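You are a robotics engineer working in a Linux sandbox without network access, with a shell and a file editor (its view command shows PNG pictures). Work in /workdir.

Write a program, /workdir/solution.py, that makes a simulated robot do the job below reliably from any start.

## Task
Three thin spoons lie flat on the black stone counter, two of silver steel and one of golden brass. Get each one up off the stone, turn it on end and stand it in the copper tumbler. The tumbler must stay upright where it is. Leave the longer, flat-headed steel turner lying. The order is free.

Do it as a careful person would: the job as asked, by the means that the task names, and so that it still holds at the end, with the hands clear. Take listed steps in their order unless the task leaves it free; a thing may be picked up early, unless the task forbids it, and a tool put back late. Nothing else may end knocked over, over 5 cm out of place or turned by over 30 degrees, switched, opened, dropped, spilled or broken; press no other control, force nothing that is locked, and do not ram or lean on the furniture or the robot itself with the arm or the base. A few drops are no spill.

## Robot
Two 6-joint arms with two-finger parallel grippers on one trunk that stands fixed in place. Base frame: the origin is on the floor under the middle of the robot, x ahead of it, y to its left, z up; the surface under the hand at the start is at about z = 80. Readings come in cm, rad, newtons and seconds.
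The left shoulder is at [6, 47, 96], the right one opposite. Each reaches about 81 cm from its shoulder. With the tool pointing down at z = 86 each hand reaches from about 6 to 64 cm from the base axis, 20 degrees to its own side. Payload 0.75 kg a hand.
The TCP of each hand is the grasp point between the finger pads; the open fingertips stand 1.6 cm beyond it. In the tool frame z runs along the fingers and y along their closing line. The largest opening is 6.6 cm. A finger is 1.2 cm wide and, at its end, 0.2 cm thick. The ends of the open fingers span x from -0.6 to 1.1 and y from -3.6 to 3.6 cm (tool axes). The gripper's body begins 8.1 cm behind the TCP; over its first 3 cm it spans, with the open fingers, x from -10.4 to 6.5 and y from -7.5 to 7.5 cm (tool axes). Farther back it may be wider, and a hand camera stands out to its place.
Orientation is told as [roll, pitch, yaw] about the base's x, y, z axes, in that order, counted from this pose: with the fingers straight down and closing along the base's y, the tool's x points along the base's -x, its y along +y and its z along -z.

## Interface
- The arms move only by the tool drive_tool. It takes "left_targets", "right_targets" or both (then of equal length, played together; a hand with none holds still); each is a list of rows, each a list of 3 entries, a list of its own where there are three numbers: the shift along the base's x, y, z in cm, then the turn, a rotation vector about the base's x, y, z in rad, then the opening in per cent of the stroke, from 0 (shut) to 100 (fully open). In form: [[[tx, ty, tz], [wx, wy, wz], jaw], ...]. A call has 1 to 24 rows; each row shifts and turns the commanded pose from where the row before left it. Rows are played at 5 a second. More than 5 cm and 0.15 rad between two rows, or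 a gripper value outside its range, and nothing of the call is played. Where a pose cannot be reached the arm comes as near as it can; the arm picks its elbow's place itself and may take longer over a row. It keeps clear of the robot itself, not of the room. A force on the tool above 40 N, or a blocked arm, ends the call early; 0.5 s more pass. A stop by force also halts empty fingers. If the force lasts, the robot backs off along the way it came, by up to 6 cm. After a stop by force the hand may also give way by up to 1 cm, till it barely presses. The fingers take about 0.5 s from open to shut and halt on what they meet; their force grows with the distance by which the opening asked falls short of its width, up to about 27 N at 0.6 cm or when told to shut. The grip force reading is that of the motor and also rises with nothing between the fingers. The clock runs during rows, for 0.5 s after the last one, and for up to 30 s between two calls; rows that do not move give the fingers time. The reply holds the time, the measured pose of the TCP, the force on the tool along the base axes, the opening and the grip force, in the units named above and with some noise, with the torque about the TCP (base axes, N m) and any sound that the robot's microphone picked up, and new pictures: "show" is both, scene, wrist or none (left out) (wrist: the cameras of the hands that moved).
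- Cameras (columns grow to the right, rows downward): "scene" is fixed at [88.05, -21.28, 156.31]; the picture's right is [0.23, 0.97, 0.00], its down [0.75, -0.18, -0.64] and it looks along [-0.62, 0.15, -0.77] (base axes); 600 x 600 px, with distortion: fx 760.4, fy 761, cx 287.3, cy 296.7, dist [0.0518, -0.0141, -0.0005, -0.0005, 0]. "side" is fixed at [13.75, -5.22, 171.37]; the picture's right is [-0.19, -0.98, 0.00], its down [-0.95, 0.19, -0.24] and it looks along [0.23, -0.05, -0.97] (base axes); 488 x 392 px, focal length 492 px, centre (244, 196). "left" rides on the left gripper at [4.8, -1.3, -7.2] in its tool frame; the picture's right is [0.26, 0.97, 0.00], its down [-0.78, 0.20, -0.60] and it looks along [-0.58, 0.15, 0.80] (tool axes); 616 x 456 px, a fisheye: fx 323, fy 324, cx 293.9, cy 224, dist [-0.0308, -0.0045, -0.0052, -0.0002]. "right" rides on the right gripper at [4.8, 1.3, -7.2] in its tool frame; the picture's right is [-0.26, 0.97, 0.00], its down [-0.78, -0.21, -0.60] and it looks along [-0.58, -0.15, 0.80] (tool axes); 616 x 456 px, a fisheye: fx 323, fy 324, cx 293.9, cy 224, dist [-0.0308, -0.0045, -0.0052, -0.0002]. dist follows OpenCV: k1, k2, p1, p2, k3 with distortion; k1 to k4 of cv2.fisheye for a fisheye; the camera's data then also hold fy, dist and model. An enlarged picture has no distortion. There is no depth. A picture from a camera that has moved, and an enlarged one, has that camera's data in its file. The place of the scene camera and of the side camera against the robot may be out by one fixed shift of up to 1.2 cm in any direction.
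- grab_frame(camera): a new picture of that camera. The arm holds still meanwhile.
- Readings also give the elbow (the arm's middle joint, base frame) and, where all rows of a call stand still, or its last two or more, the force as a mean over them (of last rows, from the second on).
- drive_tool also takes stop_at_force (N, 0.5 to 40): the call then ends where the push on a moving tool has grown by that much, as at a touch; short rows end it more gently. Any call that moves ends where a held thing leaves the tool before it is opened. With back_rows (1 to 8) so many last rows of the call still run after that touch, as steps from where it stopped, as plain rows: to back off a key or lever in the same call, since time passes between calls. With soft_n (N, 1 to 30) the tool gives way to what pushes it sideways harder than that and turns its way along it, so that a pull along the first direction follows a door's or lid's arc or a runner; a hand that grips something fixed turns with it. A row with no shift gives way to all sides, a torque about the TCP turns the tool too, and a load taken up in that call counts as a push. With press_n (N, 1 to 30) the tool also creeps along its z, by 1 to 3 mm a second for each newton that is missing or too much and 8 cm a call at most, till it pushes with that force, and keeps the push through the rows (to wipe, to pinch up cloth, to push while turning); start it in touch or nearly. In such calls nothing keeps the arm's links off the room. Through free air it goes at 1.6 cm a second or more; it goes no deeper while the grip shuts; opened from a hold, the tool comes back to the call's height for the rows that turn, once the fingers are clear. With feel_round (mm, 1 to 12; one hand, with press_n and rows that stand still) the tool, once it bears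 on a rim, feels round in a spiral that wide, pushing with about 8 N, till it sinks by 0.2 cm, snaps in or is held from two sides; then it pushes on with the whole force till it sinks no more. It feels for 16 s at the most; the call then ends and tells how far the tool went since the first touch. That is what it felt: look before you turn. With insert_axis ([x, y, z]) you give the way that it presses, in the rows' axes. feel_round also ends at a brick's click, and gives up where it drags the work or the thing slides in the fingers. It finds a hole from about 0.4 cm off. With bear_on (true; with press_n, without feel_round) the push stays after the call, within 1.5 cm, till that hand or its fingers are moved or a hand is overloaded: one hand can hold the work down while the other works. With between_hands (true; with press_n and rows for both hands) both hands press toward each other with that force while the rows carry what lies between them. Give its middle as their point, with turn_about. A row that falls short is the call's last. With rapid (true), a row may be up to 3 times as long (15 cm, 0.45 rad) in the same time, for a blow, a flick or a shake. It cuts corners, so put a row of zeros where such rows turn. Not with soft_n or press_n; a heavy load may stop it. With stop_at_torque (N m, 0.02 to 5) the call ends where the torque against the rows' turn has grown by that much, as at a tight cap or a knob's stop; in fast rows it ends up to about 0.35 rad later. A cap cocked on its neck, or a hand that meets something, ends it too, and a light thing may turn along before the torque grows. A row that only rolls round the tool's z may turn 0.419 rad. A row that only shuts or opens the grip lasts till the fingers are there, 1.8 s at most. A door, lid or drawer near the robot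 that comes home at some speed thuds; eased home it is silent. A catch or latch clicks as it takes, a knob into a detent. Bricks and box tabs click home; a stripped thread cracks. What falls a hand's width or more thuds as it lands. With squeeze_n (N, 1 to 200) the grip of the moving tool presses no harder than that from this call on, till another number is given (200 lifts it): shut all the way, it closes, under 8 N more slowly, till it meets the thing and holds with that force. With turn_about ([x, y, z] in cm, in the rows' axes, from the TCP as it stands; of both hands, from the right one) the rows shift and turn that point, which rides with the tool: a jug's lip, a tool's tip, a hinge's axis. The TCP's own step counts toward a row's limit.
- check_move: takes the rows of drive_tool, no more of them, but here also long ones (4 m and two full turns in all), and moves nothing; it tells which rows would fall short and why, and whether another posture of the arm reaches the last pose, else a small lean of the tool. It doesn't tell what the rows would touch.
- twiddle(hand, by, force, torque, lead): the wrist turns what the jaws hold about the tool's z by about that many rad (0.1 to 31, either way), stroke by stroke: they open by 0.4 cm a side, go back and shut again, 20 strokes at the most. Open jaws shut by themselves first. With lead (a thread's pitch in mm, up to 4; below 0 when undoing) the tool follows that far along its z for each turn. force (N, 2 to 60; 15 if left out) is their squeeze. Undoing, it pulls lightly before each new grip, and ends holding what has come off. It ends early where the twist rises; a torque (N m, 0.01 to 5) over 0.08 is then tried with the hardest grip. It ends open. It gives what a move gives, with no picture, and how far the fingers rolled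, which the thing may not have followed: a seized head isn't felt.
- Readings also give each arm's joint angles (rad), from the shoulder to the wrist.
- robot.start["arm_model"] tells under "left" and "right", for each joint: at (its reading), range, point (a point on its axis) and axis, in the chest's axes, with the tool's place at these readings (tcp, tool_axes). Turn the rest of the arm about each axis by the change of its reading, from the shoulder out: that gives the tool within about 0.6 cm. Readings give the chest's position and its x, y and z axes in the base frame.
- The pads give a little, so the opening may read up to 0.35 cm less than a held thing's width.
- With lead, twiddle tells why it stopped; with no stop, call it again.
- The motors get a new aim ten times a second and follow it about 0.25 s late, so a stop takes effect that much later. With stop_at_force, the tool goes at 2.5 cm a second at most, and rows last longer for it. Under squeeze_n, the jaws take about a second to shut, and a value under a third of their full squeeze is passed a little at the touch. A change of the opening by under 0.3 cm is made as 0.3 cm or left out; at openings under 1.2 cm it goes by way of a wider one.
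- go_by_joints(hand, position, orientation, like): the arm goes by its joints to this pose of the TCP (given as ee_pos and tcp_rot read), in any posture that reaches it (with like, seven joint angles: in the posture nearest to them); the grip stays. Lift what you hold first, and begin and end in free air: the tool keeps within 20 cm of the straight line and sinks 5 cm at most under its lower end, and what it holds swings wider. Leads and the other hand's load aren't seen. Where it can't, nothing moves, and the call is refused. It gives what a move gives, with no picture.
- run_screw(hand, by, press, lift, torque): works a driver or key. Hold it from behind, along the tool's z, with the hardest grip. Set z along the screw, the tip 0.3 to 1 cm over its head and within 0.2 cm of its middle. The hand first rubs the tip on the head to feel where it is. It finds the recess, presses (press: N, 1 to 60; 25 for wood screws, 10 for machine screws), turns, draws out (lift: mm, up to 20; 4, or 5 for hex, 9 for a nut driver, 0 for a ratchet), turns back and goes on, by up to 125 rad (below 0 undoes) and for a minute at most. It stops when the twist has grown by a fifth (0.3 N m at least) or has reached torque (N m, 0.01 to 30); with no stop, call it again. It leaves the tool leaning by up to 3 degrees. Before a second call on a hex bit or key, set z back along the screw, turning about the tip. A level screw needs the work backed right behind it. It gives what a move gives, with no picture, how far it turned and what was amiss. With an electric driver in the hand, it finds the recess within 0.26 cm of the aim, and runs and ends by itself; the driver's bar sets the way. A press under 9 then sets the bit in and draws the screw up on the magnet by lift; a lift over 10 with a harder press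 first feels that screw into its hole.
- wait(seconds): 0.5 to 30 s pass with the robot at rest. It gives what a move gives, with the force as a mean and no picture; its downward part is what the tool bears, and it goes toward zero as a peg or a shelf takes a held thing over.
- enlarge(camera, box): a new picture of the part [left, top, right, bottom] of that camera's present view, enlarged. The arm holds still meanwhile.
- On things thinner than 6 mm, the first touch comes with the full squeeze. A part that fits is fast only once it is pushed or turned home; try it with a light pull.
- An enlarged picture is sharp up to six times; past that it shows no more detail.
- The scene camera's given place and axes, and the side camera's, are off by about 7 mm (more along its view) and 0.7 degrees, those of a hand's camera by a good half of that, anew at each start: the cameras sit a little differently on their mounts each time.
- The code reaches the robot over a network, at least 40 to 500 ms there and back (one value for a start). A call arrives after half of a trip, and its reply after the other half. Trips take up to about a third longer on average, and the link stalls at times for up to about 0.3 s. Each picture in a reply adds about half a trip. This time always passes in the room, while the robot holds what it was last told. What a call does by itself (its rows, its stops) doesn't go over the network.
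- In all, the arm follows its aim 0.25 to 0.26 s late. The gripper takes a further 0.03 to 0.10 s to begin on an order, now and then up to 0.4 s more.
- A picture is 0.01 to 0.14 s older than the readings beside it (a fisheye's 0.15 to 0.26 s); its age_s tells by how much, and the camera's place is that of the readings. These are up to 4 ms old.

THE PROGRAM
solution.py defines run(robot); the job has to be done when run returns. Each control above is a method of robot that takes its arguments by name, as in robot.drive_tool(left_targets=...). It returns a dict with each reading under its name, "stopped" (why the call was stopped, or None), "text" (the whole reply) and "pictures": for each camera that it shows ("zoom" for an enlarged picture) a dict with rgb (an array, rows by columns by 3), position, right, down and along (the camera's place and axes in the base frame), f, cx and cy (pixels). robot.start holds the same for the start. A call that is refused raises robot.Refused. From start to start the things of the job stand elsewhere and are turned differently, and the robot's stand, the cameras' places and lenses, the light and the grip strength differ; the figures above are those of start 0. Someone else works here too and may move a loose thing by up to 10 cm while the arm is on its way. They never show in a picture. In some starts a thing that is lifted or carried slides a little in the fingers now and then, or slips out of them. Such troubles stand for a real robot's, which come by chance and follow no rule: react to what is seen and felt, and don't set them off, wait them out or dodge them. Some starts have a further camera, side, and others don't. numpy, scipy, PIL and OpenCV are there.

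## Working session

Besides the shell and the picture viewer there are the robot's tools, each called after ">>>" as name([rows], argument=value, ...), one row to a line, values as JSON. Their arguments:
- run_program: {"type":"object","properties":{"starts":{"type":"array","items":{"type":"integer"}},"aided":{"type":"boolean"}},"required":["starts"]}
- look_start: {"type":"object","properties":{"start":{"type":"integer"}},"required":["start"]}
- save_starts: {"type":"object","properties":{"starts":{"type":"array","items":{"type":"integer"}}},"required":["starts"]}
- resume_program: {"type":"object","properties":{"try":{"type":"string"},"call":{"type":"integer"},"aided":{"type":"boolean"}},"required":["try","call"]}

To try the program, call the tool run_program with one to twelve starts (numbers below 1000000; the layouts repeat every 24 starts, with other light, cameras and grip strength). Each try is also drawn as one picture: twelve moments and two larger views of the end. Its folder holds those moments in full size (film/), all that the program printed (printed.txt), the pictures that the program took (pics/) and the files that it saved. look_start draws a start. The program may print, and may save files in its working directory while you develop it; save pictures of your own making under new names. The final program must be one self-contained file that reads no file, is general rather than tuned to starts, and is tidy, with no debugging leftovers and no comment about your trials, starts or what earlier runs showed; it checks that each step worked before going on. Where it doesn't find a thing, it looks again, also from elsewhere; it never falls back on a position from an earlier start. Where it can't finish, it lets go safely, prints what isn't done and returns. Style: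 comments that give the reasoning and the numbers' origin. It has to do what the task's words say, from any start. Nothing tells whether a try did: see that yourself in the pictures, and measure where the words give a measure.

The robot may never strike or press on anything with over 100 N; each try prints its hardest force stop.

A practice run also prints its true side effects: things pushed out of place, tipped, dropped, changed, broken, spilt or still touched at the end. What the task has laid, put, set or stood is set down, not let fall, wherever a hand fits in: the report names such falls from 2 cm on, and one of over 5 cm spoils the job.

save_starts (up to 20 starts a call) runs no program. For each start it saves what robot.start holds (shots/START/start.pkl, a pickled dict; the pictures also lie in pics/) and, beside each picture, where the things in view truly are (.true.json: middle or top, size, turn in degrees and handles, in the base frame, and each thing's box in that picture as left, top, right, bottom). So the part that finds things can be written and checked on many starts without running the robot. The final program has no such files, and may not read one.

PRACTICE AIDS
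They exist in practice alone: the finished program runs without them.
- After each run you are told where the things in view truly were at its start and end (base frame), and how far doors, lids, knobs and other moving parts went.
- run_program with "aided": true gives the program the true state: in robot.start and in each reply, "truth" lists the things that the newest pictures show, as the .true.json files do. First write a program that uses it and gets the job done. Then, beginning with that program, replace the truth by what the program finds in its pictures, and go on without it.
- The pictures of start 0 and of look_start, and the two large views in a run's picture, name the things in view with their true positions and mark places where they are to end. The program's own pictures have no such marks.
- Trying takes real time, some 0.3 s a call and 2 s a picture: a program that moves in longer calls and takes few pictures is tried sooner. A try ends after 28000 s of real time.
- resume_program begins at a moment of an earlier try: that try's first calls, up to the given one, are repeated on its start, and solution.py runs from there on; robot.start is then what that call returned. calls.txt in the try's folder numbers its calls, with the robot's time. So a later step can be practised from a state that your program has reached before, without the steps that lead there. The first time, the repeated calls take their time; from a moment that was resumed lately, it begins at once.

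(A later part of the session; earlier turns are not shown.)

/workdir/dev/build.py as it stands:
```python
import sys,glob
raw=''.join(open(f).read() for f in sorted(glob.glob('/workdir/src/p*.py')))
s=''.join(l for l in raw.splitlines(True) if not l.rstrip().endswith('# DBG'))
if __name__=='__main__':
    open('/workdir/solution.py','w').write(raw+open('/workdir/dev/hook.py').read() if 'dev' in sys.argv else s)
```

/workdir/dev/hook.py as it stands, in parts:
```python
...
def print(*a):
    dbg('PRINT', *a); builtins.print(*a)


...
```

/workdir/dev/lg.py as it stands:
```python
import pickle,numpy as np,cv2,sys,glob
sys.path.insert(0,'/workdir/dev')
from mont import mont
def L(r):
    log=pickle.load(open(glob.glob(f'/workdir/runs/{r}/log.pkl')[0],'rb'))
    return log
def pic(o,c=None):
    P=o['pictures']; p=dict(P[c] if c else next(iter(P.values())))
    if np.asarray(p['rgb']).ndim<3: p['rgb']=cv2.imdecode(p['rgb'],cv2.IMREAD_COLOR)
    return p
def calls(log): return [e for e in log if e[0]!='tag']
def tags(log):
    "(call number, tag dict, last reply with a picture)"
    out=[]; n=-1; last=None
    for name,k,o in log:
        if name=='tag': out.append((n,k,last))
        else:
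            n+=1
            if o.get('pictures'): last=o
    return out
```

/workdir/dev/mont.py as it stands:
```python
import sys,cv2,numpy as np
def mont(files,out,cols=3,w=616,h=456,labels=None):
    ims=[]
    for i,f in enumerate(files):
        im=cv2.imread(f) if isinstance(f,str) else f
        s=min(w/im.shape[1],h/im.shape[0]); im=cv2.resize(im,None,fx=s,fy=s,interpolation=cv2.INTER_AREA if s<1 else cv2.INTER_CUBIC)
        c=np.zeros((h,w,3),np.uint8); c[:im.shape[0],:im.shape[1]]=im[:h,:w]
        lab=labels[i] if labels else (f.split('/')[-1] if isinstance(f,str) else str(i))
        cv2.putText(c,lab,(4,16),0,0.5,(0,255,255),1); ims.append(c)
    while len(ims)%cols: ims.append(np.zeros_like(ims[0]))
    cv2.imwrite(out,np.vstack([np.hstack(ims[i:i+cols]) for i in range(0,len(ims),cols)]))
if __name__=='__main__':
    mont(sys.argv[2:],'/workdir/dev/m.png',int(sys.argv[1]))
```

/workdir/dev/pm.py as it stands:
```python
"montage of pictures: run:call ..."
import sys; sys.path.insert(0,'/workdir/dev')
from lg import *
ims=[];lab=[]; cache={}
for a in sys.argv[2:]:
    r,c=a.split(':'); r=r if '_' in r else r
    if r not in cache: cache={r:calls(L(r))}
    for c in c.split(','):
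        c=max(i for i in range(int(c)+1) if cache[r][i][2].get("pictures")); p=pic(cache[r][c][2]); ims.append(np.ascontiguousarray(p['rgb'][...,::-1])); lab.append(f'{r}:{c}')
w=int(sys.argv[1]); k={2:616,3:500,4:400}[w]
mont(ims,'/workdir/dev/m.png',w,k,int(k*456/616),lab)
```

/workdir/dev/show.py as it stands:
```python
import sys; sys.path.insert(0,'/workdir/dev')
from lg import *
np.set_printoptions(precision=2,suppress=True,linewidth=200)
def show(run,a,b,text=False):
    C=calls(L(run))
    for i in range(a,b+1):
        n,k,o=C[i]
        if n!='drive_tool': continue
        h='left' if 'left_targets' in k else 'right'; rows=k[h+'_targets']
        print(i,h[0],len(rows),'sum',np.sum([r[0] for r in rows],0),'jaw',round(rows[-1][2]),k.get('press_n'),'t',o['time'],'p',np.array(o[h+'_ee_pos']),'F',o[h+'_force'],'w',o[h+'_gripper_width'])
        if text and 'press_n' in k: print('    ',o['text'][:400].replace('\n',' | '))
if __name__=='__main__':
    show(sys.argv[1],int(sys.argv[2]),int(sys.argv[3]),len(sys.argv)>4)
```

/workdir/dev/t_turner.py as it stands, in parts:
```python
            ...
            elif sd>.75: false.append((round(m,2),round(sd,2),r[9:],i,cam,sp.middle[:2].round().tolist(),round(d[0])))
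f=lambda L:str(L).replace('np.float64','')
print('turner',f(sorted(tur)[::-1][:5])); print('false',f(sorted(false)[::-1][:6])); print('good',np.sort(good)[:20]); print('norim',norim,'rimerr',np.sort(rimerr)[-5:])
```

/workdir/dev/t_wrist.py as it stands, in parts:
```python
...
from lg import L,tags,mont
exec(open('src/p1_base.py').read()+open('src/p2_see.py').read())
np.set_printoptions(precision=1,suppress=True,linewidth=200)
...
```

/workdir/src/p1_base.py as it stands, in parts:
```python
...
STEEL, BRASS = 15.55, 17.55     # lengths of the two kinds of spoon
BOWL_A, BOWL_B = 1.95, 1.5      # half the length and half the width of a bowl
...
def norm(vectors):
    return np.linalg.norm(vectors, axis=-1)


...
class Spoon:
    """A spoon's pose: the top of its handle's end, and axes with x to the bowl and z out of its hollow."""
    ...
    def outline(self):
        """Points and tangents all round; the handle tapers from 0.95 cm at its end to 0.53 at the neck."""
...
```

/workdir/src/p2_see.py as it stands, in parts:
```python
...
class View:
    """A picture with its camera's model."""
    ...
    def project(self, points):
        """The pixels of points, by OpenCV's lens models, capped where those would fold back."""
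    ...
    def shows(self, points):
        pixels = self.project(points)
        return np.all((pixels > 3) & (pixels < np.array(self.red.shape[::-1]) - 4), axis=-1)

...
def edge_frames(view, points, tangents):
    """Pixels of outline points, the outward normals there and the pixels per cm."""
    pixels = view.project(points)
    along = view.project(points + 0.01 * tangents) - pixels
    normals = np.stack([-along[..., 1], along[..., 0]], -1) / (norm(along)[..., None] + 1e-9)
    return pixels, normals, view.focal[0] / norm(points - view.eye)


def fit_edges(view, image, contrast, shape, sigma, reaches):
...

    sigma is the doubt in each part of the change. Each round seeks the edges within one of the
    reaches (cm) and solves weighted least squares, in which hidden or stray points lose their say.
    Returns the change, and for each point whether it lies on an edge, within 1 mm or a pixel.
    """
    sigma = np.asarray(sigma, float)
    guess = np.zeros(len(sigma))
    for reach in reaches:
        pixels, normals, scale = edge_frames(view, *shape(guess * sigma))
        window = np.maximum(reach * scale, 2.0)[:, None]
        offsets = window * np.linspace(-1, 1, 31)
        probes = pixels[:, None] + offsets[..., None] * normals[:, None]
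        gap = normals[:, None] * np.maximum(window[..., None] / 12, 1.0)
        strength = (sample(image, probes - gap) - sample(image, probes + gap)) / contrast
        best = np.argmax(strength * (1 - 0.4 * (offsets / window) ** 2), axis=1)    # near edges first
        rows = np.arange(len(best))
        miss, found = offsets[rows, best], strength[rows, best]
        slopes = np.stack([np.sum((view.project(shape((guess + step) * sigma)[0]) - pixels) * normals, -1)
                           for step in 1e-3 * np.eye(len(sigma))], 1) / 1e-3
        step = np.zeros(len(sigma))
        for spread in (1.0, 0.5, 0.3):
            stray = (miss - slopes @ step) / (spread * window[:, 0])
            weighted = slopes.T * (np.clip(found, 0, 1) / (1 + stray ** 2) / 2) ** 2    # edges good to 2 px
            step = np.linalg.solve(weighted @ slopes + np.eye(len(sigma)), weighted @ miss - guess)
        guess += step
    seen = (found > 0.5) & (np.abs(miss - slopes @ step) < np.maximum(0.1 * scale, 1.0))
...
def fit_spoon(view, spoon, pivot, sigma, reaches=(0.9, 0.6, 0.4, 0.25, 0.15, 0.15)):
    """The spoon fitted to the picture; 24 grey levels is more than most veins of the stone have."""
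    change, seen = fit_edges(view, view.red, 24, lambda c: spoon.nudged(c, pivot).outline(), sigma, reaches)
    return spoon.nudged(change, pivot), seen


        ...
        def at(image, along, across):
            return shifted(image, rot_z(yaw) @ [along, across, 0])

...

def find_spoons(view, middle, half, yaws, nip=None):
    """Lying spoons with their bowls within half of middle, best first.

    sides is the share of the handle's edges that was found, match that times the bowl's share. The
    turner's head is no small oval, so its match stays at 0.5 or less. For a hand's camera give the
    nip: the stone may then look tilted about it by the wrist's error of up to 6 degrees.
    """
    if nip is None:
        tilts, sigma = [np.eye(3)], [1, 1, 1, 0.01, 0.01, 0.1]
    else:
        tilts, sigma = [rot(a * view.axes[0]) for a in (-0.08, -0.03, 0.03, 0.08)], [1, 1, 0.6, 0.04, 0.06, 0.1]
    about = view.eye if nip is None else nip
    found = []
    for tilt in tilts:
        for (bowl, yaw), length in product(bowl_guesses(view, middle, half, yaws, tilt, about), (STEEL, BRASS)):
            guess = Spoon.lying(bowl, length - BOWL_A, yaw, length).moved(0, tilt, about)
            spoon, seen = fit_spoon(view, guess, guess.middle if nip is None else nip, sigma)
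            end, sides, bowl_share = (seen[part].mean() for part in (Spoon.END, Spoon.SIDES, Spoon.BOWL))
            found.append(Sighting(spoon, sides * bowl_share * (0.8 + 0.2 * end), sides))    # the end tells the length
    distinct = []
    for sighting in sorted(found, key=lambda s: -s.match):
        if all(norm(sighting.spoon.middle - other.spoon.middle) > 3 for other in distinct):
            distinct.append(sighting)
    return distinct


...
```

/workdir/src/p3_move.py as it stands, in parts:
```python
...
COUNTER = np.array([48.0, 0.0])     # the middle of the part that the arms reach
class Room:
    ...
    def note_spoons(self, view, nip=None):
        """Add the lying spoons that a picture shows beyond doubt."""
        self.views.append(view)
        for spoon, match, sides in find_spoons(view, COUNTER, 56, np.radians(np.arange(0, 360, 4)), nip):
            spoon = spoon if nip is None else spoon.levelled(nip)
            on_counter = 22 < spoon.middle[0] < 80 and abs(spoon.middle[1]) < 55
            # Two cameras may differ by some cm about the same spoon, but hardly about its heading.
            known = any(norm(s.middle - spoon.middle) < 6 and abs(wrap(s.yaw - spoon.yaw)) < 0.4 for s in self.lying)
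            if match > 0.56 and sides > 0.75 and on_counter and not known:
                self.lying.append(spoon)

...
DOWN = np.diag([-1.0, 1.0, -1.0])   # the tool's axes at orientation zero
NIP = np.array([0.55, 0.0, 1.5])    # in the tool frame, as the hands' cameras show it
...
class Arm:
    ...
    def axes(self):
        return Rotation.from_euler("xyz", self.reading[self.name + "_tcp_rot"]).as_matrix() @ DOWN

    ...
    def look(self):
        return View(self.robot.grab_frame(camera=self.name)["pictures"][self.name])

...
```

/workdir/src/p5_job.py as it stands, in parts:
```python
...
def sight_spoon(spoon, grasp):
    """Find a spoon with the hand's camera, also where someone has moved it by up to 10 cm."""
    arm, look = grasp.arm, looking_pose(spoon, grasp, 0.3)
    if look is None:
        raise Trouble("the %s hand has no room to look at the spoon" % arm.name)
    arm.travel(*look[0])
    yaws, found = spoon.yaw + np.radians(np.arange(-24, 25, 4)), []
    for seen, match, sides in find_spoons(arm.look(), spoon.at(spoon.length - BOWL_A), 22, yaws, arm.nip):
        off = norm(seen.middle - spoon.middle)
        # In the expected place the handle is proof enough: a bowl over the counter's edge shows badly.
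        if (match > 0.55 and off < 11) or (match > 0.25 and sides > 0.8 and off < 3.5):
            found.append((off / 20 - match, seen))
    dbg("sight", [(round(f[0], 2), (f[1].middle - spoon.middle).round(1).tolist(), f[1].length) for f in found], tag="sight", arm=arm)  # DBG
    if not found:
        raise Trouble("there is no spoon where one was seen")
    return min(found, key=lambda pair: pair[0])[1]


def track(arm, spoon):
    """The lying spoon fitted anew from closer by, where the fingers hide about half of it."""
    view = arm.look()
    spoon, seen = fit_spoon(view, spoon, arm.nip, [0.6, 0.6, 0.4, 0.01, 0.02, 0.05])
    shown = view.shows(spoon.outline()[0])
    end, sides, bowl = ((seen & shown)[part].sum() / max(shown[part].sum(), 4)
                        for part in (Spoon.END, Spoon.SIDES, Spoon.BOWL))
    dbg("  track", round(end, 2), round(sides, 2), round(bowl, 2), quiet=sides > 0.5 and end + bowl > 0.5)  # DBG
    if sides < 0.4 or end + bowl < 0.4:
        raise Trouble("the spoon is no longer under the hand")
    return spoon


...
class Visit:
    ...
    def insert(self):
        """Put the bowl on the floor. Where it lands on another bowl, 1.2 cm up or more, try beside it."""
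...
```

```bash
cd /workdir && cat > dev/t_track.py <<'E'
import sys,os; sys.path.insert(0,'/workdir/dev')
from lg import *
from build import s as SRC
exec(SRC)
np.set_printoptions(precision=2,suppress=True,linewidth=200)
def draw(v,sp,seen,sp0=None):
    im=np.ascontiguousarray(v.rgb[...,::-1]).astype(np.uint8)
    if sp0 is not None:
        for p in v.project(sp0.outline()[0]): cv2.circle(im,tuple(p.round().astype(int)),1,(255,128,0),-1)
    for p,s in zip(v.project(sp.outline()[0]),seen): cv2.circle(im,tuple(p.round().astype(int)),2,(0,255,0) if s else (0,0,255),-1)
    return im
if __name__=='__main__':
  ims=[];lab=[]
  for r,n0,n1 in (('010_start16',92,94),('010_start19',119,121),('010_start19',121,124)):
    log=L(r); C=calls(log); k=[k for n,k,o in tags(log) if n==n0 and k['name']=='near'][0]
    sp0=Spoon(**k['spoon']); o=C[n1][2]; v=View(pic(o)); h=k['arm']
    R=Rotation.from_euler('xyz',o[h+'_tcp_rot']).as_matrix()@DOWN; nip=np.array(o[h+'_ee_pos'])+R@NIP
    for sig in ([0.6,0.6,0.4,0.01,0.02,0.05],[0.6,0.6,0.6,0.01,0.06,0.05]):
        sp,seen=fit_spoon(v,sp0,nip,sig); print(r,n1,sp0.end,sp.end,sp0.axes[:,0],sp.axes[:,0],seen[6:38].sum())
        ims.append(draw(v,sp,seen,sp0)[:260,150:450]); lab.append(f'{r[9:]}:{n1}')
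  mont(ims,'dev/m.png',3,500,433,lab)
E
python3 dev/t_track.py
```

```text
Traceback (most recent call last):
  File "/workdir/dev/t_track.py", line 17, in <module>
    R=Rotation.from_euler('xyz',o[h+'_tcp_rot']).as_matrix()@DOWN; nip=np.array(o[h+'_ee_pos'])+R@NIP
                                ~^^^^^^^^^^^^^^
KeyError: 'left_tcp_rot'
```

View /workdir/dev/m.png

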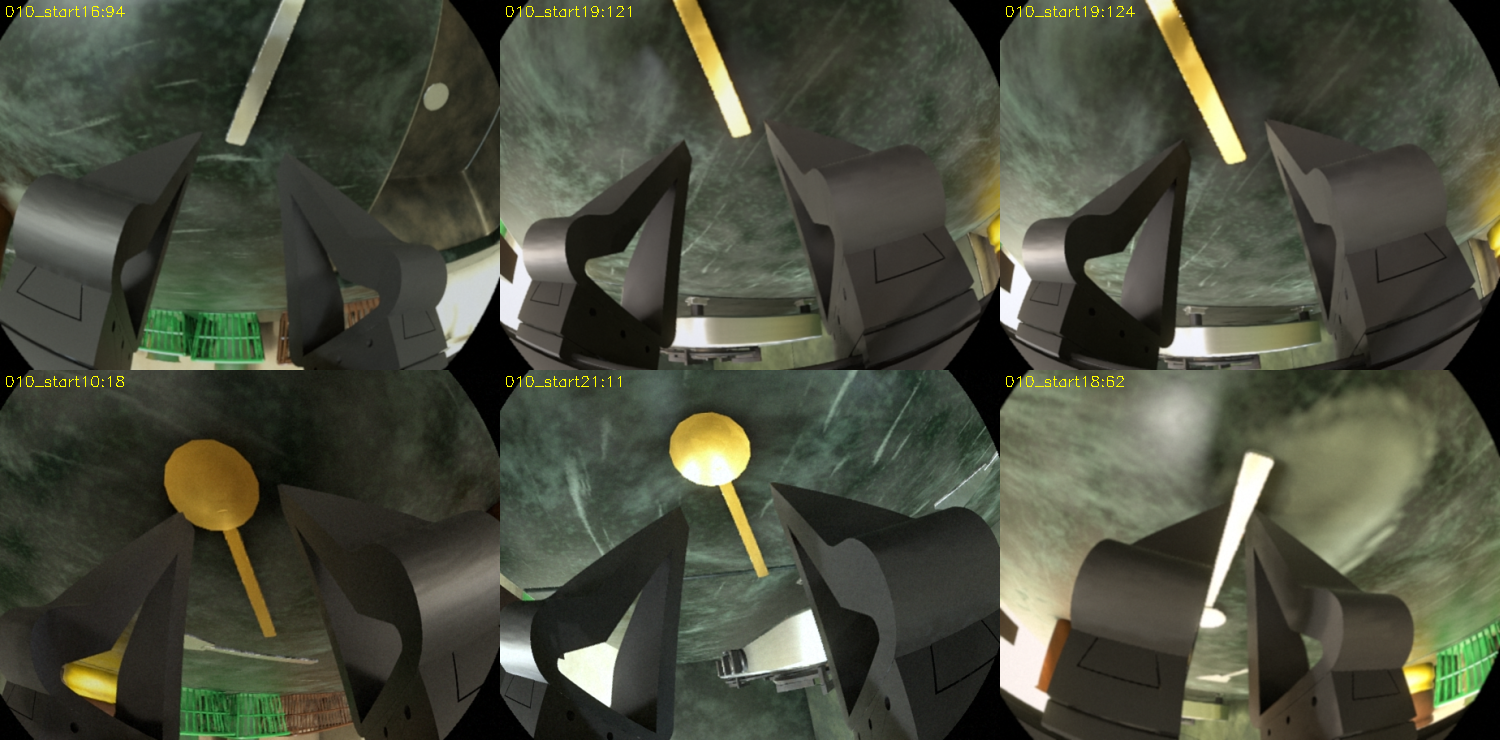

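```bash
cd /workdir && sed -i "s/v=View(pic(o)); h=k\['arm'\]/v=View(pic(o)); h=k['arm']; o=C[n1-1][2]/" dev/t_track.py && python3 dev/t_track.py
```

```text
010_start16 94 [52.58 30.41 80.26] [52.66 30.61 80.21] [-0.95  0.32 -0.  ] [-0.96  0.29 -0.01] 10
010_start16 94 [52.58 30.41 80.26] [52.75 30.62 80.11] [-0.95  0.32 -0.  ] [-0.96  0.28 -0.  ] 11
010_start19 121 [ 45.38 -15.95  79.08] [ 45.3  -16.05  79.05] [-0.59  0.8   0.05] [-0.58  0.82  0.05] 9
010_start19 121 [ 45.38 -15.95  79.08] [ 45.29 -16.06  79.04] [-0.59  0.8   0.05] [-0.58  0.82  0.05] 9
010_start19 124 [ 45.3  -16.05  79.05] [ 45.09 -16.34  79.  ] [-0.58  0.82  0.05] [-0.54  0.84  0.05] 6
010_start19 124 [ 45.3  -16.05  79.05] [ 45.19 -16.27  79.  ] [-0.58  0.82  0.05] [-0.54  0.84  0.04] 8
```

View /workdir/dev/m.png

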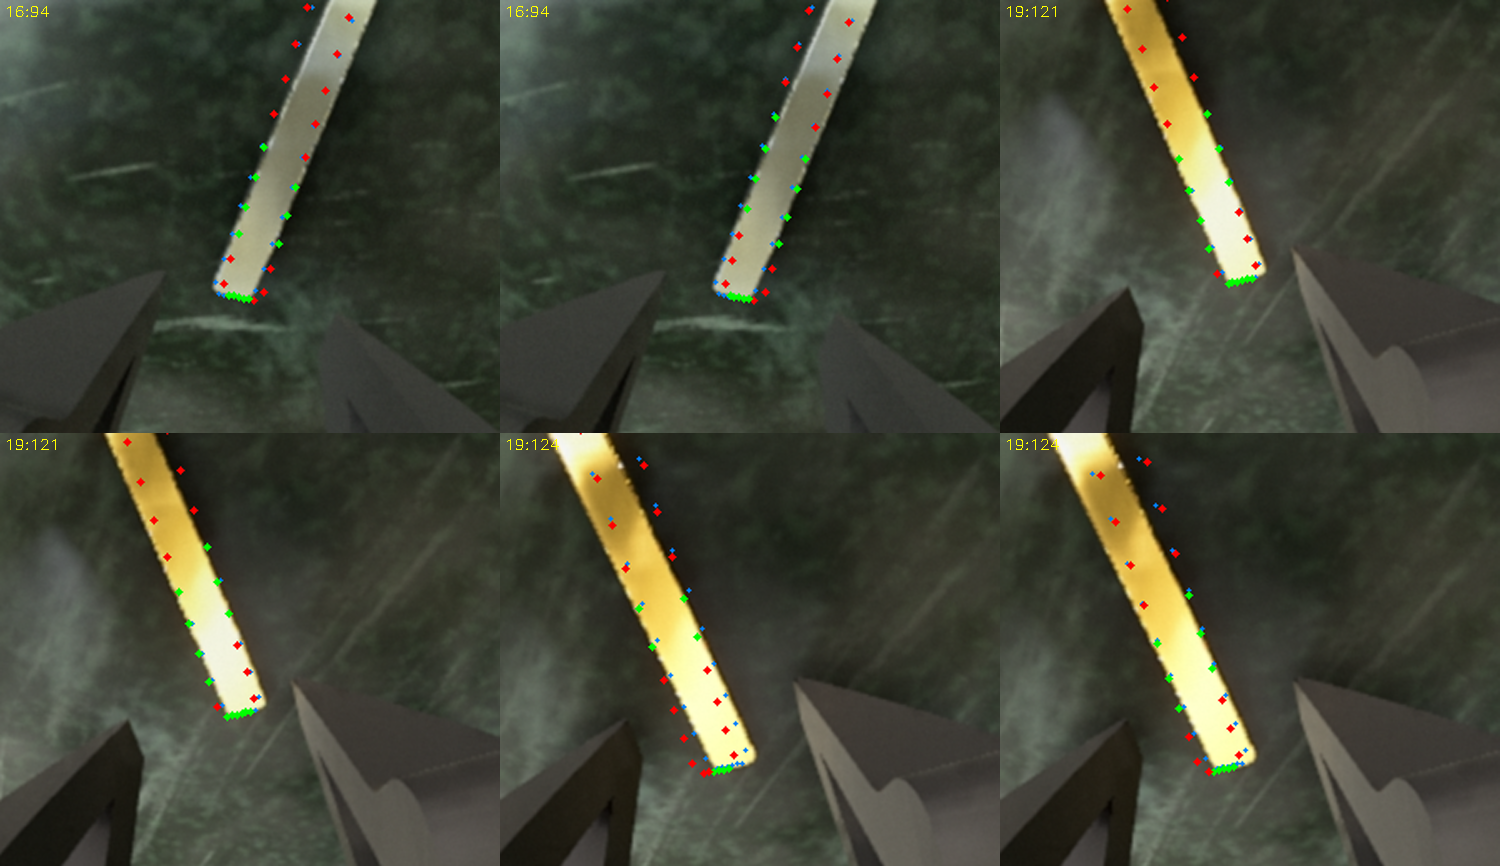

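```bash
cd /workdir && python3 - <<'E'
p='src/p2_see.py'; s=open(p).read()
s=s.replace('''        pixels, normals, scale = edge_frames(view, *shape(guess * sigma))
''','''        points, tangents = shape(guess * sigma)
        pixels, normals, scale = edge_frames(view, points, tangents)
''').replace('''        miss, found = offsets[rows, best], strength[rows, best]
''','''        miss, found = offsets[rows, best], strength[rows, best] * view.shows(points)
''')
s=s.replace('def find_spoons(view, middle, half, yaws, nip=None):','def find_spoons(view, middle, half, yaws, lengths, nip=None):').replace('tilt, about), (STEEL, BRASS)):','tilt, about), lengths):')
open(p,'w').write(s)
p='src/p3_move.py'; s=open(p).read()
s=s.replace('''        for spoon, match, sides in find_spoons(view, COUNTER, 56, np.radians(np.arange(0, 360, 4)), nip):
''','''        yaws = np.radians(np.arange(0, 360, 4))
        for spoon, match, sides in find_spoons(view, COUNTER, 56, yaws, (STEEL, BRASS), nip):
''')
open(p,'w').write(s)
p='src/p5_job.py'; s=open(p).read()
s=s.replace('''    """Find a spoon with the hand's camera, also where someone has moved it by up to 10 cm."""''','''    """Find a spoon with the hand's camera, also where someone has moved it by up to 10 cm.

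    Its length is taken as known: from so close, a longer spoon looks just like a tilted one.
    """''').replace('''    yaws, found = spoon.yaw + np.radians(np.arange(-24, 25, 4)), []
    for seen, match, sides in find_spoons(arm.look(), spoon.at(spoon.length - BOWL_A), 22, yaws, arm.nip):
''','''    bowl, yaws, found = spoon.at(spoon.length - BOWL_A), spoon.yaw + np.radians(np.arange(-24, 25, 4)), []
    for seen, match, sides in find_spoons(arm.look(), bowl, 22, yaws, [spoon.length], arm.nip):
''').replace("(seen & shown)[part].sum()","seen[part].sum()")
open(p,'w').write(s)
E
python3 dev/t_track.py; cat > dev/t_track2.py <<'E'
import sys,os; sys.path.insert(0,'/workdir/dev')
from lg import *
from build import s as SRC
exec(SRC)
rows=[]
for r in sorted(glob.glob('runs/008*')+glob.glob('runs/010*')):
    r=os.path.basename(r); log=L(r); C=calls(log); T=tags(log)
    for (n0,k0,_),(n1,k1,o) in zip(T,T[1:]):
        if k0['name']=='near' and k1['name'] in('near','down'):
            v=View(pic(o)); sp,seen=fit_spoon(v,Spoon(**k0['spoon']),k1['nip'],[0.6,0.6,0.4,0.01,0.02,0.05]); shown=v.shows(sp.outline()[0])
            e,s,b=(seen[p].sum()/max(shown[p].sum(),4) for p in (Spoon.END,Spoon.SIDES,Spoon.BOWL))
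            rows.append((round(s,2),round(e+b,2),round(norm(sp.at(2.6)-Spoon(**k1['spoon']).at(2.6)),2),r[1:3]+r[9:],n1))
f=lambda L:str(L).replace('np.float64','')
print(len(rows)); print(f(sorted(rows)[:6])); print(f(sorted(rows,key=lambda x:x[1])[:6])); print(f(sorted(rows,key=lambda x:-x[2])[:6]))
E
python3 dev/t_track2.py
```

```text
010_start16 94 [52.58 30.41 80.26] [52.37 30.43 80.45] [-0.95  0.32 -0.  ] [-0.93  0.36 -0.  ] 19
010_start16 94 [52.58 30.41 80.26] [52.38 30.42 80.43] [-0.95  0.32 -0.  ] [-0.93  0.35  0.01] 19
010_start19 121 [ 45.38 -15.95  79.08] [ 45.35 -15.72  79.32] [-0.59  0.8   0.05] [-0.63  0.77  0.05] 17
010_start19 121 [ 45.38 -15.95  79.08] [ 45.32 -15.67  79.39] [-0.59  0.8   0.05] [-0.63  0.78  0.08] 17
010_start19 124 [ 45.3  -16.05  79.05] [ 45.35 -15.76  79.33] [-0.58  0.82  0.05] [-0.63  0.78  0.06] 18
010_start19 124 [ 45.3  -16.05  79.05] [ 45.34 -15.77  79.33] [-0.58  0.82  0.05] [-0.62  0.78  0.09] 18
173
[((0.47), (1.27), (0.0), '081', 170), ((0.75), (1.27), (0.0), '081', 244), ((0.75), (1.41), (0.0), '081', 81), ((0.84), (1.95), (0.0), '1011', 112), ((0.94), (1.36), (0.0), '081', 194), ((0.94), (1.36), (0.0), '081', 306)]
[((1.0), (0.45), (0.32), '0817', 159), ((1.0), (1.0), (0.6), '0813', 11), ((1.0), (1.0), (0.18), '0814', 126), ((1.0), (1.0), (0.25), '0816', 108), ((0.97), (1.0), (0.16), '0816', 110), ((1.0), (1.0), (0.25), '0817', 12)]
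[((1.0), (1.0), (0.61), '1016', 110), ((1.0), (1.0), (0.6), '0813', 11), ((1.0), (1.0), (0.48), '083', 52), ((1.0), (1.0), (0.42), '088', 13), ((1.0), (1.0), (0.42), '1015', 77), ((1.0), (1.0), (0.37), '1019', 121)]
```

```bash
cd /workdir && python3 dev/build.py && python3 dev/lint.py | grep -E "undefined|long" ; python3 dev/build.py dev && cat >> solution.py <<'E'


_run0 = _run


def _run(robot):
    robot.start = dict(robot.start, pictures={c: p for c, p in robot.start["pictures"].items() if c in ("left", "right")})
    _run0(robot)
E
```

```text
unknown attrs ['BOWL', 'END', 'Refused', 'SIDES', '_replace', 'along', 'as_matrix', 'as_rotvec', 'cost', 'drive_tool', 'from_euler', 'from_matrix', 'from_rotvec', 'grab_frame', 'grasp', 'lean', 'match', 'start', 'swing', 'target']
long []
```

>>> run_program(starts=[24,25,34,38,43,47], aided=true)

```text
start 24: the program ran to its end; ended at 358 s after 194 calls; force stops 0; side effects: none; picture: runs/011_start24/film.png
truly, at the start (base frame, cm): steel spoon middle [36.3, 3.5, 80.2], turned 88.0 degrees; tumbler top [48.9, -13.6, 80.4], turned -74.0 degrees; brass spoon middle [38.5, -31.6, 80.2], turned 40.0 degrees; steel spoon middle [55.4, 7.5, 80.2], turned 175.0 degrees; copper tumbler middle [48.9, -13.7, 84.9], turned -74.0 degrees; steel turner middle [65.0, -28.9, 80.1], turned -90.0 degrees
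truly, at the end (base frame, cm): steel spoon middle [51.2, -13.3, 87.8], turned -160.0 degrees; tumbler top [48.9, -13.6, 80.4], turned -74.0 degrees; brass spoon middle [50.3, -13.1, 88.7], turned -169.0 degrees; steel spoon middle [50.5, -13.3, 87.8], turned -165.0 degrees
truly, parts that move: stove side top drawer slides from 0 (shut) to 368 (open) mm: 0 at the start, 0 to 0 on the way, 0 at the end

start 25: the program ran to its end; ended at 716 s after 375 calls; force stops 0; side effects: none; picture: runs/011_start25/film.png
truly, at the start (base frame, cm): steel spoon middle [41.0, 25.1, 80.2], turned 174.0 degrees; tumbler top [33.4, 2.2, 80.4], turned 33.0 degrees; brass spoon middle [36.3, -34.9, 80.2], turned -139.0 degrees; steel spoon middle [51.8, 2.7, 80.2], turned 168.0 degrees; copper tumbler middle [33.5, 2.2, 84.9], turned 33.0 degrees; steel turner middle [58.8, -15.0, 80.1], turned -90.0 degrees
truly, at the end (base frame, cm): steel spoon middle [35.4, 1.5, 87.6], turned -154.0 degrees; tumbler top [33.3, 2.1, 80.4], turned 37.0 degrees; brass spoon middle [35.5, 3.1, 88.7], turned -167.0 degrees; steel spoon middle [31.3, 1.4, 87.6], turned 41.0 degrees
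truly, parts that move: sink side top drawer slides from 0 (shut) to 368 (open) mm: 0 at the start, 0 to 0 on the way, 0 at the end; sink side middle drawer slides from 0 (shut) to 368 (open) mm: 0 at the start, 0 to 0 on the way, 0 at the end; stove side top drawer slides from 0 (shut) to 368 (open) mm: 0 at the start, 0 to 0 on the way, 0 at the end
Trying again: the spoon is no longer under the hand
Trying again: the spoon does not go down into the tumbler

start 34: the program ran to its end; ended at 587 s after 293 calls; force stops 0; side effects: none; picture: runs/011_start34/film.png
truly, at the start (base frame, cm): steel spoon middle [40.8, 32.9, 80.2], turned -149.0 degrees; tumbler top [45.4, 1.3, 80.4], turned 102.0 degrees; brass spoon middle [58.2, -8.5, 80.2], turned -134.0 degrees; steel spoon middle [57.2, 29.6, 80.2], turned 23.0 degrees; copper tumbler middle [45.4, 1.4, 84.9], turned 102.0 degrees; steel turner middle [70.0, -0.9, 80.1], turned -90.0 degrees
truly, at the end (base frame, cm): steel spoon middle [46.8, 2.2, 87.5], turned -161.0 degrees; tumbler top [45.4, 1.3, 80.4], turned 102.0 degrees; brass spoon middle [47.7, 1.1, 88.7], turned -170.0 degrees; steel spoon middle [47.2, 1.9, 87.6], turned -167.0 degrees
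truly, parts that move: sink side top drawer slides from 0 (shut) to 368 (open) mm: 0 at the start, 0 to 0 on the way, 0 at the end; sink side middle drawer slides from 0 (shut) to 368 (open) mm: 0 at the start, 0 to 0 on the way, 0 at the end

start 38: the program ran to its end; ended at 469 s after 239 calls; force stops 0; side effects: none; picture: runs/011_start38/film.png
truly, at the start (base frame, cm): steel spoon middle [40.9, 16.2, 80.2], turned -29.0 degrees; tumbler top [29.0, 3.6, 80.4], turned -121.0 degrees; brass spoon middle [30.9, -32.3, 80.2], turned -147.0 degrees; steel spoon middle [60.0, 11.5, 80.2], turned 128.0 degrees; copper tumbler middle [28.9, 3.5, 84.9], turned -121.0 degrees
truly, at the end (base frame, cm): steel spoon middle [31.1, 3.6, 87.7], turned 173.0 degrees; tumbler top [29.0, 3.6, 80.4], turned -121.0 degrees; brass spoon middle [30.5, 3.3, 88.6], turned 176.0 degrees; steel spoon middle [30.6, 3.8, 87.7], turned 179.0 degrees
truly, parts that move: sink side top drawer slides from 0 (shut) to 368 (open) mm: 0 at the start, 0 to 0 on the way, 0 at the end

start 43: the program ran to its end; ended at 1808 s after 834 calls; force stops 0; side effects: none; picture: runs/011_start43/film.png
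truly, at the start (base frame, cm): steel spoon middle [50.6, 44.5, 80.2], turned -43.0 degrees; tumbler top [38.4, 16.1, 80.4], turned -109.0 degrees; brass spoon middle [30.8, -10.1, 80.2], turned 141.0 degrees; steel spoon middle [57.9, 29.3, 80.2], turned 66.0 degrees; copper tumbler middle [38.4, 16.0, 84.9], turned -109.0 degrees; steel turner middle [65.0, 7.5, 80.1], turned -90.0 degrees
truly, at the end (base frame, cm): steel spoon middle [40.5, 16.6, 87.8], turned -162.0 degrees; tumbler top [38.4, 16.1, 80.4], turned -109.0 degrees; brass spoon middle [30.8, -10.1, 80.2], turned 141.0 degrees; steel spoon middle [53.8, 31.4, 80.2], turned 2.0 degrees; copper tumbler middle [38.4, 16.0, 84.9], turned -109.0 degrees
truly, parts that move: big burner knob turns from 0 (shut) to 180 (open) degrees: 0 at the start, 0 to 0 on the way, 0 at the end
Trying again: the spoon slipped out of the fingers
Trying again: the spoon slipped out of the fingers
Not done: 2 of the 3 spoons could not be stood in the tumbler.

start 47: the program ran to its end; ended at 349 s after 217 calls; force stops 0; side effects: none; picture: runs/011_start47/film.png
truly, at the start (base frame, cm): steel spoon middle [46.4, 29.2, 80.2], turned 47.0 degrees; tumbler top [34.1, 10.5, 80.4], turned -97.0 degrees; brass spoon middle [37.0, -10.4, 80.2], turned 92.0 degrees; steel spoon middle [64.6, 19.8, 80.2], turned 2.0 degrees; copper tumbler middle [34.1, 10.4, 84.9], turned -97.0 degrees; steel turner middle [70.0, -0.3, 80.1], turned -90.0 degrees
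truly, at the end (base frame, cm): steel spoon middle [34.3, 12.2, 87.6], turned -140.0 degrees; tumbler top [33.7, 10.8, 80.4], turned -95.0 degrees; brass spoon middle [34.8, 12.5, 88.3], turned -107.0 degrees; steel spoon middle [33.8, 12.1, 87.5], turned -131.0 degrees
truly, parts that move: sink side top drawer slides from 0 (shut) to 368 (open) mm: 0 at the start, 0 to 0 on the way, 0 at the end; sink side middle drawer slides from 0 (shut) to 368 (open) mm: 0 at the start, 0 to 0 on the way, 0 at the end
```

```bash
cd /workdir; grep -E "PLAN|PRINT|sight|shut" runs/011_start43/dbg.txt | cut -c1-110 | awk 'NR<=44'; grep search runs/011_start43/dbg.txt | sed -n '20p;40p' | cut -c1-200
```

```text
14| PLAN left 2.6 0 20 0 
26| sight [(-0.97, [0.1, 0.4, -0.3], 15.55)] 
34|  shut w 0.81 z 79.98 
37| PRINT Trying again: the spoon slipped out of the fingers 
51| PLAN left 2.6 0 10 0 
61| sight [(-0.96, [0.5, 0.5, -0.3], 15.55)] 
69|  shut w 0.78 z 80.07 
72| PRINT Trying again: the spoon slipped out of the fingers 
86| PLAN left 2.6 0 20 0 
95| sight [(-0.89, [-0.9, 2.1, 0.1], 15.55), (-0.39, [1.4, -0.0, -0.9], 15.55)] 
103|  shut w 0.78 z 80.4 
136| PLAN left 5 3.14 15 (array([54., 32.]), 0) 
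139| sight [(-0.94, [0.6, 0.5, 0.9], 15.55)] 
151|  shut w 0.71 z 80.49 
171| PLAN left 10.05 0 15 (array([54., 32.]), 0) 
173| sight [(-0.85, [0.7, 2.8, -0.4], 15.55)] 
183|  shut w 0.53 z 80.1 
203| PLAN left 10.05 0 15 (array([54., 32.]), 0) 
205| sight [(-0.88, [0.6, 2.4, -0.4], 15.55)] 
215|  shut w 0.53 z 80.1 
235| PLAN left 10.05 0 15 (array([54., 32.]), 0) 
237| sight [(-0.88, [0.7, 2.2, -0.4], 15.55)] 
247|  shut w 0.51 z 80.1 
267| PLAN left 10.05 0 15 (array([54., 32.]), 0) 
269| sight [(-0.88, [0.5, 2.3, -0.4], 15.55)] 
279|  shut w 0.53 z 80.09 
299| PLAN left 10.05 0 15 (array([54., 32.]), 0) 
301| sight [(-0.89, [0.7, 2.1, -0.4], 15.55)] 
311|  shut w 0.53 z 80.1 
331| PLAN left 10.05 0 15 (array([54., 32.]), 0) 
333| sight [(-0.88, [0.6, 2.3, -0.4], 15.55)] 
343|  shut w 0.51 z 80.11 
363| PLAN left 10.05 0 15 (array([54., 32.]), 0) 
365| sight [(-0.88, [0.4, 2.2, -0.4], 15.55)] 
375|  shut w 0.51 z 80.09 
395| PLAN left 10.05 0 15 (array([54., 32.]), 0) 
397| sight [(-0.89, [0.6, 2.2, -0.4], 15.55)] 
407|  shut w 0.53 z 80.09 
427| PLAN left 10.05 0 15 (array([54., 32.]), 0) 
429| sight [(-0.88, [0.6, 2.3, -0.4], 15.55)] 
439|  shut w 0.53 z 80.11 
459| PLAN left 10.05 0 15 (array([54., 32.]), 0) 
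461| sight [(-0.88, [0.7, 2.2, -0.4], 15.55)] 
471|  shut w 0.53 z 80.09 
170| search [39.6 18.1 88.7] [([52.0, 30.0], -2, 15.55)] 
330| search [39.6 18.1 88.7] [([53.0, 29.0], -3, 15.55)] 
```

```bash
cd /workdir && grep -E "PLAN|PRINT| rim|over|centred|bottom| in |slide|sag|after" runs/011_start25/dbg.txt | cut -c1-200
```

```text
13| PLAN left 10.05 3.14 15 (array([50.,  4.]), 80) 
44| PLAN right 2.6 0 15 (array([46.,  0.]), 100) 
47| PLAN right 2.6 0 20 0 
53| rim [33.3  3.5 90.4] high [33.8  4.4 90.5] low [33.6  4.1 90.4] plumb [-2.3  1.3 -0.1] 
74|  over 0.37 [ 0.  -0.1 -0. ] tip [-0.1 -0.1  1.5] w 0.78 
74|  sag None 
76|  centred [0.6 0.  2.1]  T([2.1 0.7] y-157 t85 f92.7)
84|  slide -0.45 
84|  bottom [ 0.8 -0.1 -8.8]  T([2.  0.2] y-155 t84 f81.4)
88|  after  T([-0.7  1.7] y-44 t103 f80.0)
99| PLAN left 2.6 0 20 0 
106| rim [34.2  2.8 89.1] high [34.7  4.3 89.2] low [34.5  3.8 89.1] plumb [-3.6  1.1 -0. ] 
112| PRINT Trying again: the spoon is no longer under the hand 
126| PLAN left 2.6 0 20 0 
133| rim [34.3  2.7 89.2] high [34.6  4.4 89.3] low [34.5  3.8 89.2] plumb [-4.   0.8  0. ] 
153|  over 0.5 [-0.  -0.1 -0. ] tip [-0.1 -0.1  2.5] w 0.81 
153|  sag 0.0 
155|  centred [-0.4  0.3  1.6]  T([1.7 0.5] y-165 t77 f91.4) T([-0.7  1.7] y-44 t103 f80.0)
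160|   in [-0.1 -0.3 -7. ] 0.9 
162|   in [-0.2 -0.2 -8.6] 1.29 
163|   in [-0.2 -0.4 -8.6] 2.1 
165|  bottom [-0.6  0.4 -8.6]  T([1.1 0.1] y-171 t73 f81.3) T([-1.4  0.7] y-5 t111 f80.1)
169|  after  T([ 1.6 -0.4] y-174 t92 f79.8) T([-1.5 -0.1] y10 t116 f80.3)
189| PLAN right 2.6 0 10 0 
195| rim [33.4  3.9 90.4] high [33.9  4.7 90.5] low [33.7  4.5 90.4] plumb [-2.   1.1 -0.1] 
218|  over 0.38 [-0.  -0.1 -0. ] tip [-0.  -0.1  1.5] w 0.81 
218|  slide -0.45 
218|  sag None 
220|  centred [-1.3 -0.4  0.5]  T([ 1.6 -0.4] y-174 t92 f79.8) T([1.9 0.5] y-152 t82 f90.4) T([-1.5 -0.1] y10 t116 f80.3)
222|   in [-1.1  0.1 -3.6] 0.59 
224|   in [-1.   0.2 -5.3] 1.27 
225|   in [-0.6  0.3 -5.4] 2.35 
227|  bottom [-1.2 -0.1 -5.2]  T([ 1.5 -0.5] y-173 t90 f79.8) T([1.6 0.6] y-165 t79 f84.7) T([-1.6 -0.5] y19 t117 f80.4)
230|  centred [-2.1  0.  -1.6]  T([ 1.5 -0.5] y-173 t90 f79.8) T([0.8 0.7] y-166 t81 f88.3) T([-1.6 -0.5] y19 t117 f80.4)
232|   in [-2.   0.2 -3.2] 1.03 
233|   in [-2.1 -0.1 -4.3] 1.12 
234|   in [-1.9  0.1 -5.2] 1.5 
235|   in [-1.5  0.2 -5.3] 2.54 
237|  bottom [-2.  -0.4 -5.2]  T([ 1.6 -0.5] y-173 t90 f79.8) T([1.2 0.6] y-161 t82 f84.7) T([-1.6 -0.5] y19 t117 f80.4)
239|  centred [-1.8  0.6 -1.9]  T([ 1.6 -0.5] y-173 t90 f79.8) T([1.4 1.6] y-162 t82 f88.0) T([-1.6 -0.5] y19 t117 f80.4)
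242|   in [-1.6  0.7 -5.2] 0.56 
243|   in [-1.4  0.6 -5.9] 1.0 
244|   in [-1.1  0.8 -6. ] 2.09 
246|  bottom [-1.6  0.4 -5.9]  T([ 1.6 -0.5] y-172 t90 f79.8) T([1.5 1.3] y-165 t80 f84.1) T([-1.6 -0.6] y20 t117 f80.3)
248|  centred [-1.8 -0.8 -3.4]  T([ 1.6 -0.6] y-171 t90 f79.8) T([1.4 0.6] y-159 t80 f86.5) T([-1.5 -0.9] y26 t113 f80.2)
250|   in [-1.5 -0.4 -4.5] 0.98 
251|   in [-1.4 -0.4 -4.6] 2.03 
253|  bottom [-1.5 -0.8 -4.1]  T([ 1.6 -0.5] y-169 t89 f79.9) T([1.6 0.2] y-164 t80 f85.9) T([-1.4 -0.9] y26 t113 f80.2)
253| PRINT Trying again: the spoon does not go down into the tumbler 
282| PLAN right 12.05 0 15 (array([ 38., -24.]), -100) 
314| PLAN right 2.6 0 20 0 
320| rim [33.2  3.3 90.2] high [33.9  4.3 90.1] low [33.6  4.  90.1] plumb [-2.4  1.8 -0.1] 
342|  over 0.42 [0.  0.1 0. ] tip [-0.2 -0.2  1.5] w 0.81 
342|  sag None 
344|  centred [-1.   0.3  4.1]  T([ 1.6 -0.5] y-169 t89 f79.9) T([1.5 0.4] y-178 t81 f94.2) T([-1.4 -0.9] y26 t113 f80.2)
348|   in [-0.8 -0.  -7.2] 0.55 
349|   in [-0.5  0.1 -7.3] 1.59 
351|  bottom [-0.8 -0.3 -7.1]  T([ 1.9 -0.7] y-161 t89 f79.9) T([1.5 0.1] y-166 t79 f82.8) T([-1.7 -1. ] y51 t111 f80.3)
354|  centred [-2.1  0.3 -1.3]  T([ 1.9 -0.5] y-157 t88 f79.9) T([0.7 0.7] y-160 t83 f88.4) T([-2.1 -0.8] y39 t108 f80.4)
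356|   in [-1.9  0.2 -4.2] 0.92 
357|   in [-1.8  0.1 -4.4] 1.96 
359|  bottom [-1.9 -0.5 -3.8]  T([ 1.9 -0.5] y-157 t88 f79.9) T([1. 0.] y-154 t83 f86.1) T([-2.1 -0.8] y39 t108 f80.4)
361|  centred [-1.7  1.  -0.6]  T([ 1.9 -0.5] y-157 t88 f79.9) T([1.2 1.3] y-166 t83 f89.5) T([-2.1 -0.8] y39 t108 f80.4)
368|  bottom [-1.5  0.6 -9.1]  T([ 2.  -0.7] y-154 t88 f79.9) T([1.4 0.9] y-162 t83 f80.9) T([-2.1 -0.8] y41 t107 f80.3)
372|  after  T([ 2.  -0.7] y-154 t88 f79.9) T([2.1 0.9] y-167 t77 f80.4) T([-2.1 -0.8] y41 t107 f80.3)
```

```bash
cd /workdir && python3 dev/show.py 011_start25 76 88 | cut -c1-140; python3 dev/show.py 011_start25 160 169 | cut -c1-140; grep -h after runs/010_*/dbg.txt runs/011_*/dbg.txt | awk -F'T\\(' 'NF==2' | sed 's/.*T(//' | tr '\n' ' '; python3 dev/pm.py 3 011_start25:84,88,165,169,227,368
```

```text
77 r 10 sum [ 0.17  0.04 -6.6 ] jaw 0 None t 150.5 p [ 34.15   3.24 101.13] F [0.4, 4.6, 5.7] w 0.78
78 r 4 sum [ 0.15  0.33 -1.2 ] jaw 0 None t 152.0 p [34.26  3.41 99.43] F [-4.8, -21.0, -2.9] w 0.78
79 r 4 sum [ 0.04  0.16 -1.2 ] jaw 0 None t 153.4 p [34.38  3.58 98.63] F [-0.8, 0.4, 5.3] w 0.78
80 r 4 sum [-0.08 -0.01 -1.2 ] jaw 0 None t 154.8 p [34.35  3.57 97.49] F [-0.8, 4.6, 4.7] w 0.78
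81 r 4 sum [-0.05  0.   -1.2 ] jaw 0 None t 156.2 p [34.3   3.52 96.19] F [-1.5, -3.3, 3.5] w 0.78
82 r 3 sum [ 0.    0.05 -1.2 ] jaw 0 None t 157.5 p [34.38  3.67 95.03] F [-0.4, -2.8, 4.0] w 0.78
83 r 4 sum [-0.08 -0.1  -1.2 ] jaw 0 None t 159.0 p [34.31  3.46 93.84] F [0.4, 1.4, 4.0] w 0.78
85 r 3 sum [0. 0. 0.] jaw 33 None t 160.6 p [34.29  3.48 93.71] F [0.4, 5.5, 4.1] w 2.19
86 r 7 sum [-3.  0.  7.] jaw 33 None t 162.6 p [31.3   3.56 98.34] F [0.6, -1.9, -8.0] w 2.19
87 r 6 sum [ 0.95 -2.15  9.94] jaw 100 None t 164.4 p [ 32.23   2.04 108.65] F [2.2, 7.1, -3.0] w 6.58
160 l 4 sum [-0.02  0.12 -1.2 ] jaw 0 None t 314.4 p [35.17  2.69 95.69] F [0.6, -3.3, 7.3] w 0.81
161 l 4 sum [-0.05  0.11 -1.21] jaw 0 None t 315.8 p [35.07  2.76 94.05] F [-0.5, -2.6, 5.4] w 0.81
162 l 3 sum [ 0.05  0.04 -0.8 ] jaw 0 None t 317.0 p [35.06  2.64 94.08] F [-1.7, -4.6, 11.9] w 0.81
163 l 3 sum [ 0.06  0.16 -0.83] jaw 0 None t 318.2 p [35.07  2.55 94.08] F [-2.8, -0.3, 15.9] w 0.81
164 l 2 sum [0.  0.  2.1] jaw 0 None t 319.2 p [34.87  2.85 93.89] F [-2.3, 2.6, 3.3] w 0.81
166 l 3 sum [0. 0. 0.] jaw 33 None t 320.9 p [34.98  3.02 93.76] F [-1.6, 3.6, 0.3] w 2.21
167 l 7 sum [-3.  0.  7.] jaw 33 None t 322.9 p [32.29  2.95 99.16] F [2.0, 0.5, -8.8] w 2.21
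168 l 5 sum [ 0.34 -0.21  7.97] jaw 100 None t 324.5 p [ 32.61   2.38 107.26] F [2.3, -0.8, -7.3] w 6.6
[2.5 0. ] y-171 t80 f80.4) [2.5 0.1] y-177 t79 f80.4) [ 2.2 -0.1] y179 t80 f80.4) [ 2.2 -0.5] y151 t80 f80.3) [2.5 0.2] y-171 t81 f80.4) [2.2 0.7] y-167 t80 f80.4) [ 2.2 -0.1] y-172 t79 f80.4) [ 2.3 -0.8] y161 t78 f80.3) [1.9 1.5] y-127 t83 f80.2) [2.4 0. ] y-172 t78 f80.4) [2.  0.7] y-177 t76 f80.4) [ 2.4 -0.5] y171 t78 f80.4) [2.3 0.4] y-157 t81 f80.3) [-0.7  1.7] y-44 t103 f80.0) [ 2.3 -0.4] y-175 t75 f80.3) [2.2 0.1] y175 t74 f80.4) [2.1 0.6] y-162 t80 f80.3) [1.1 1.8] y-116 t68 f80.2) 
```

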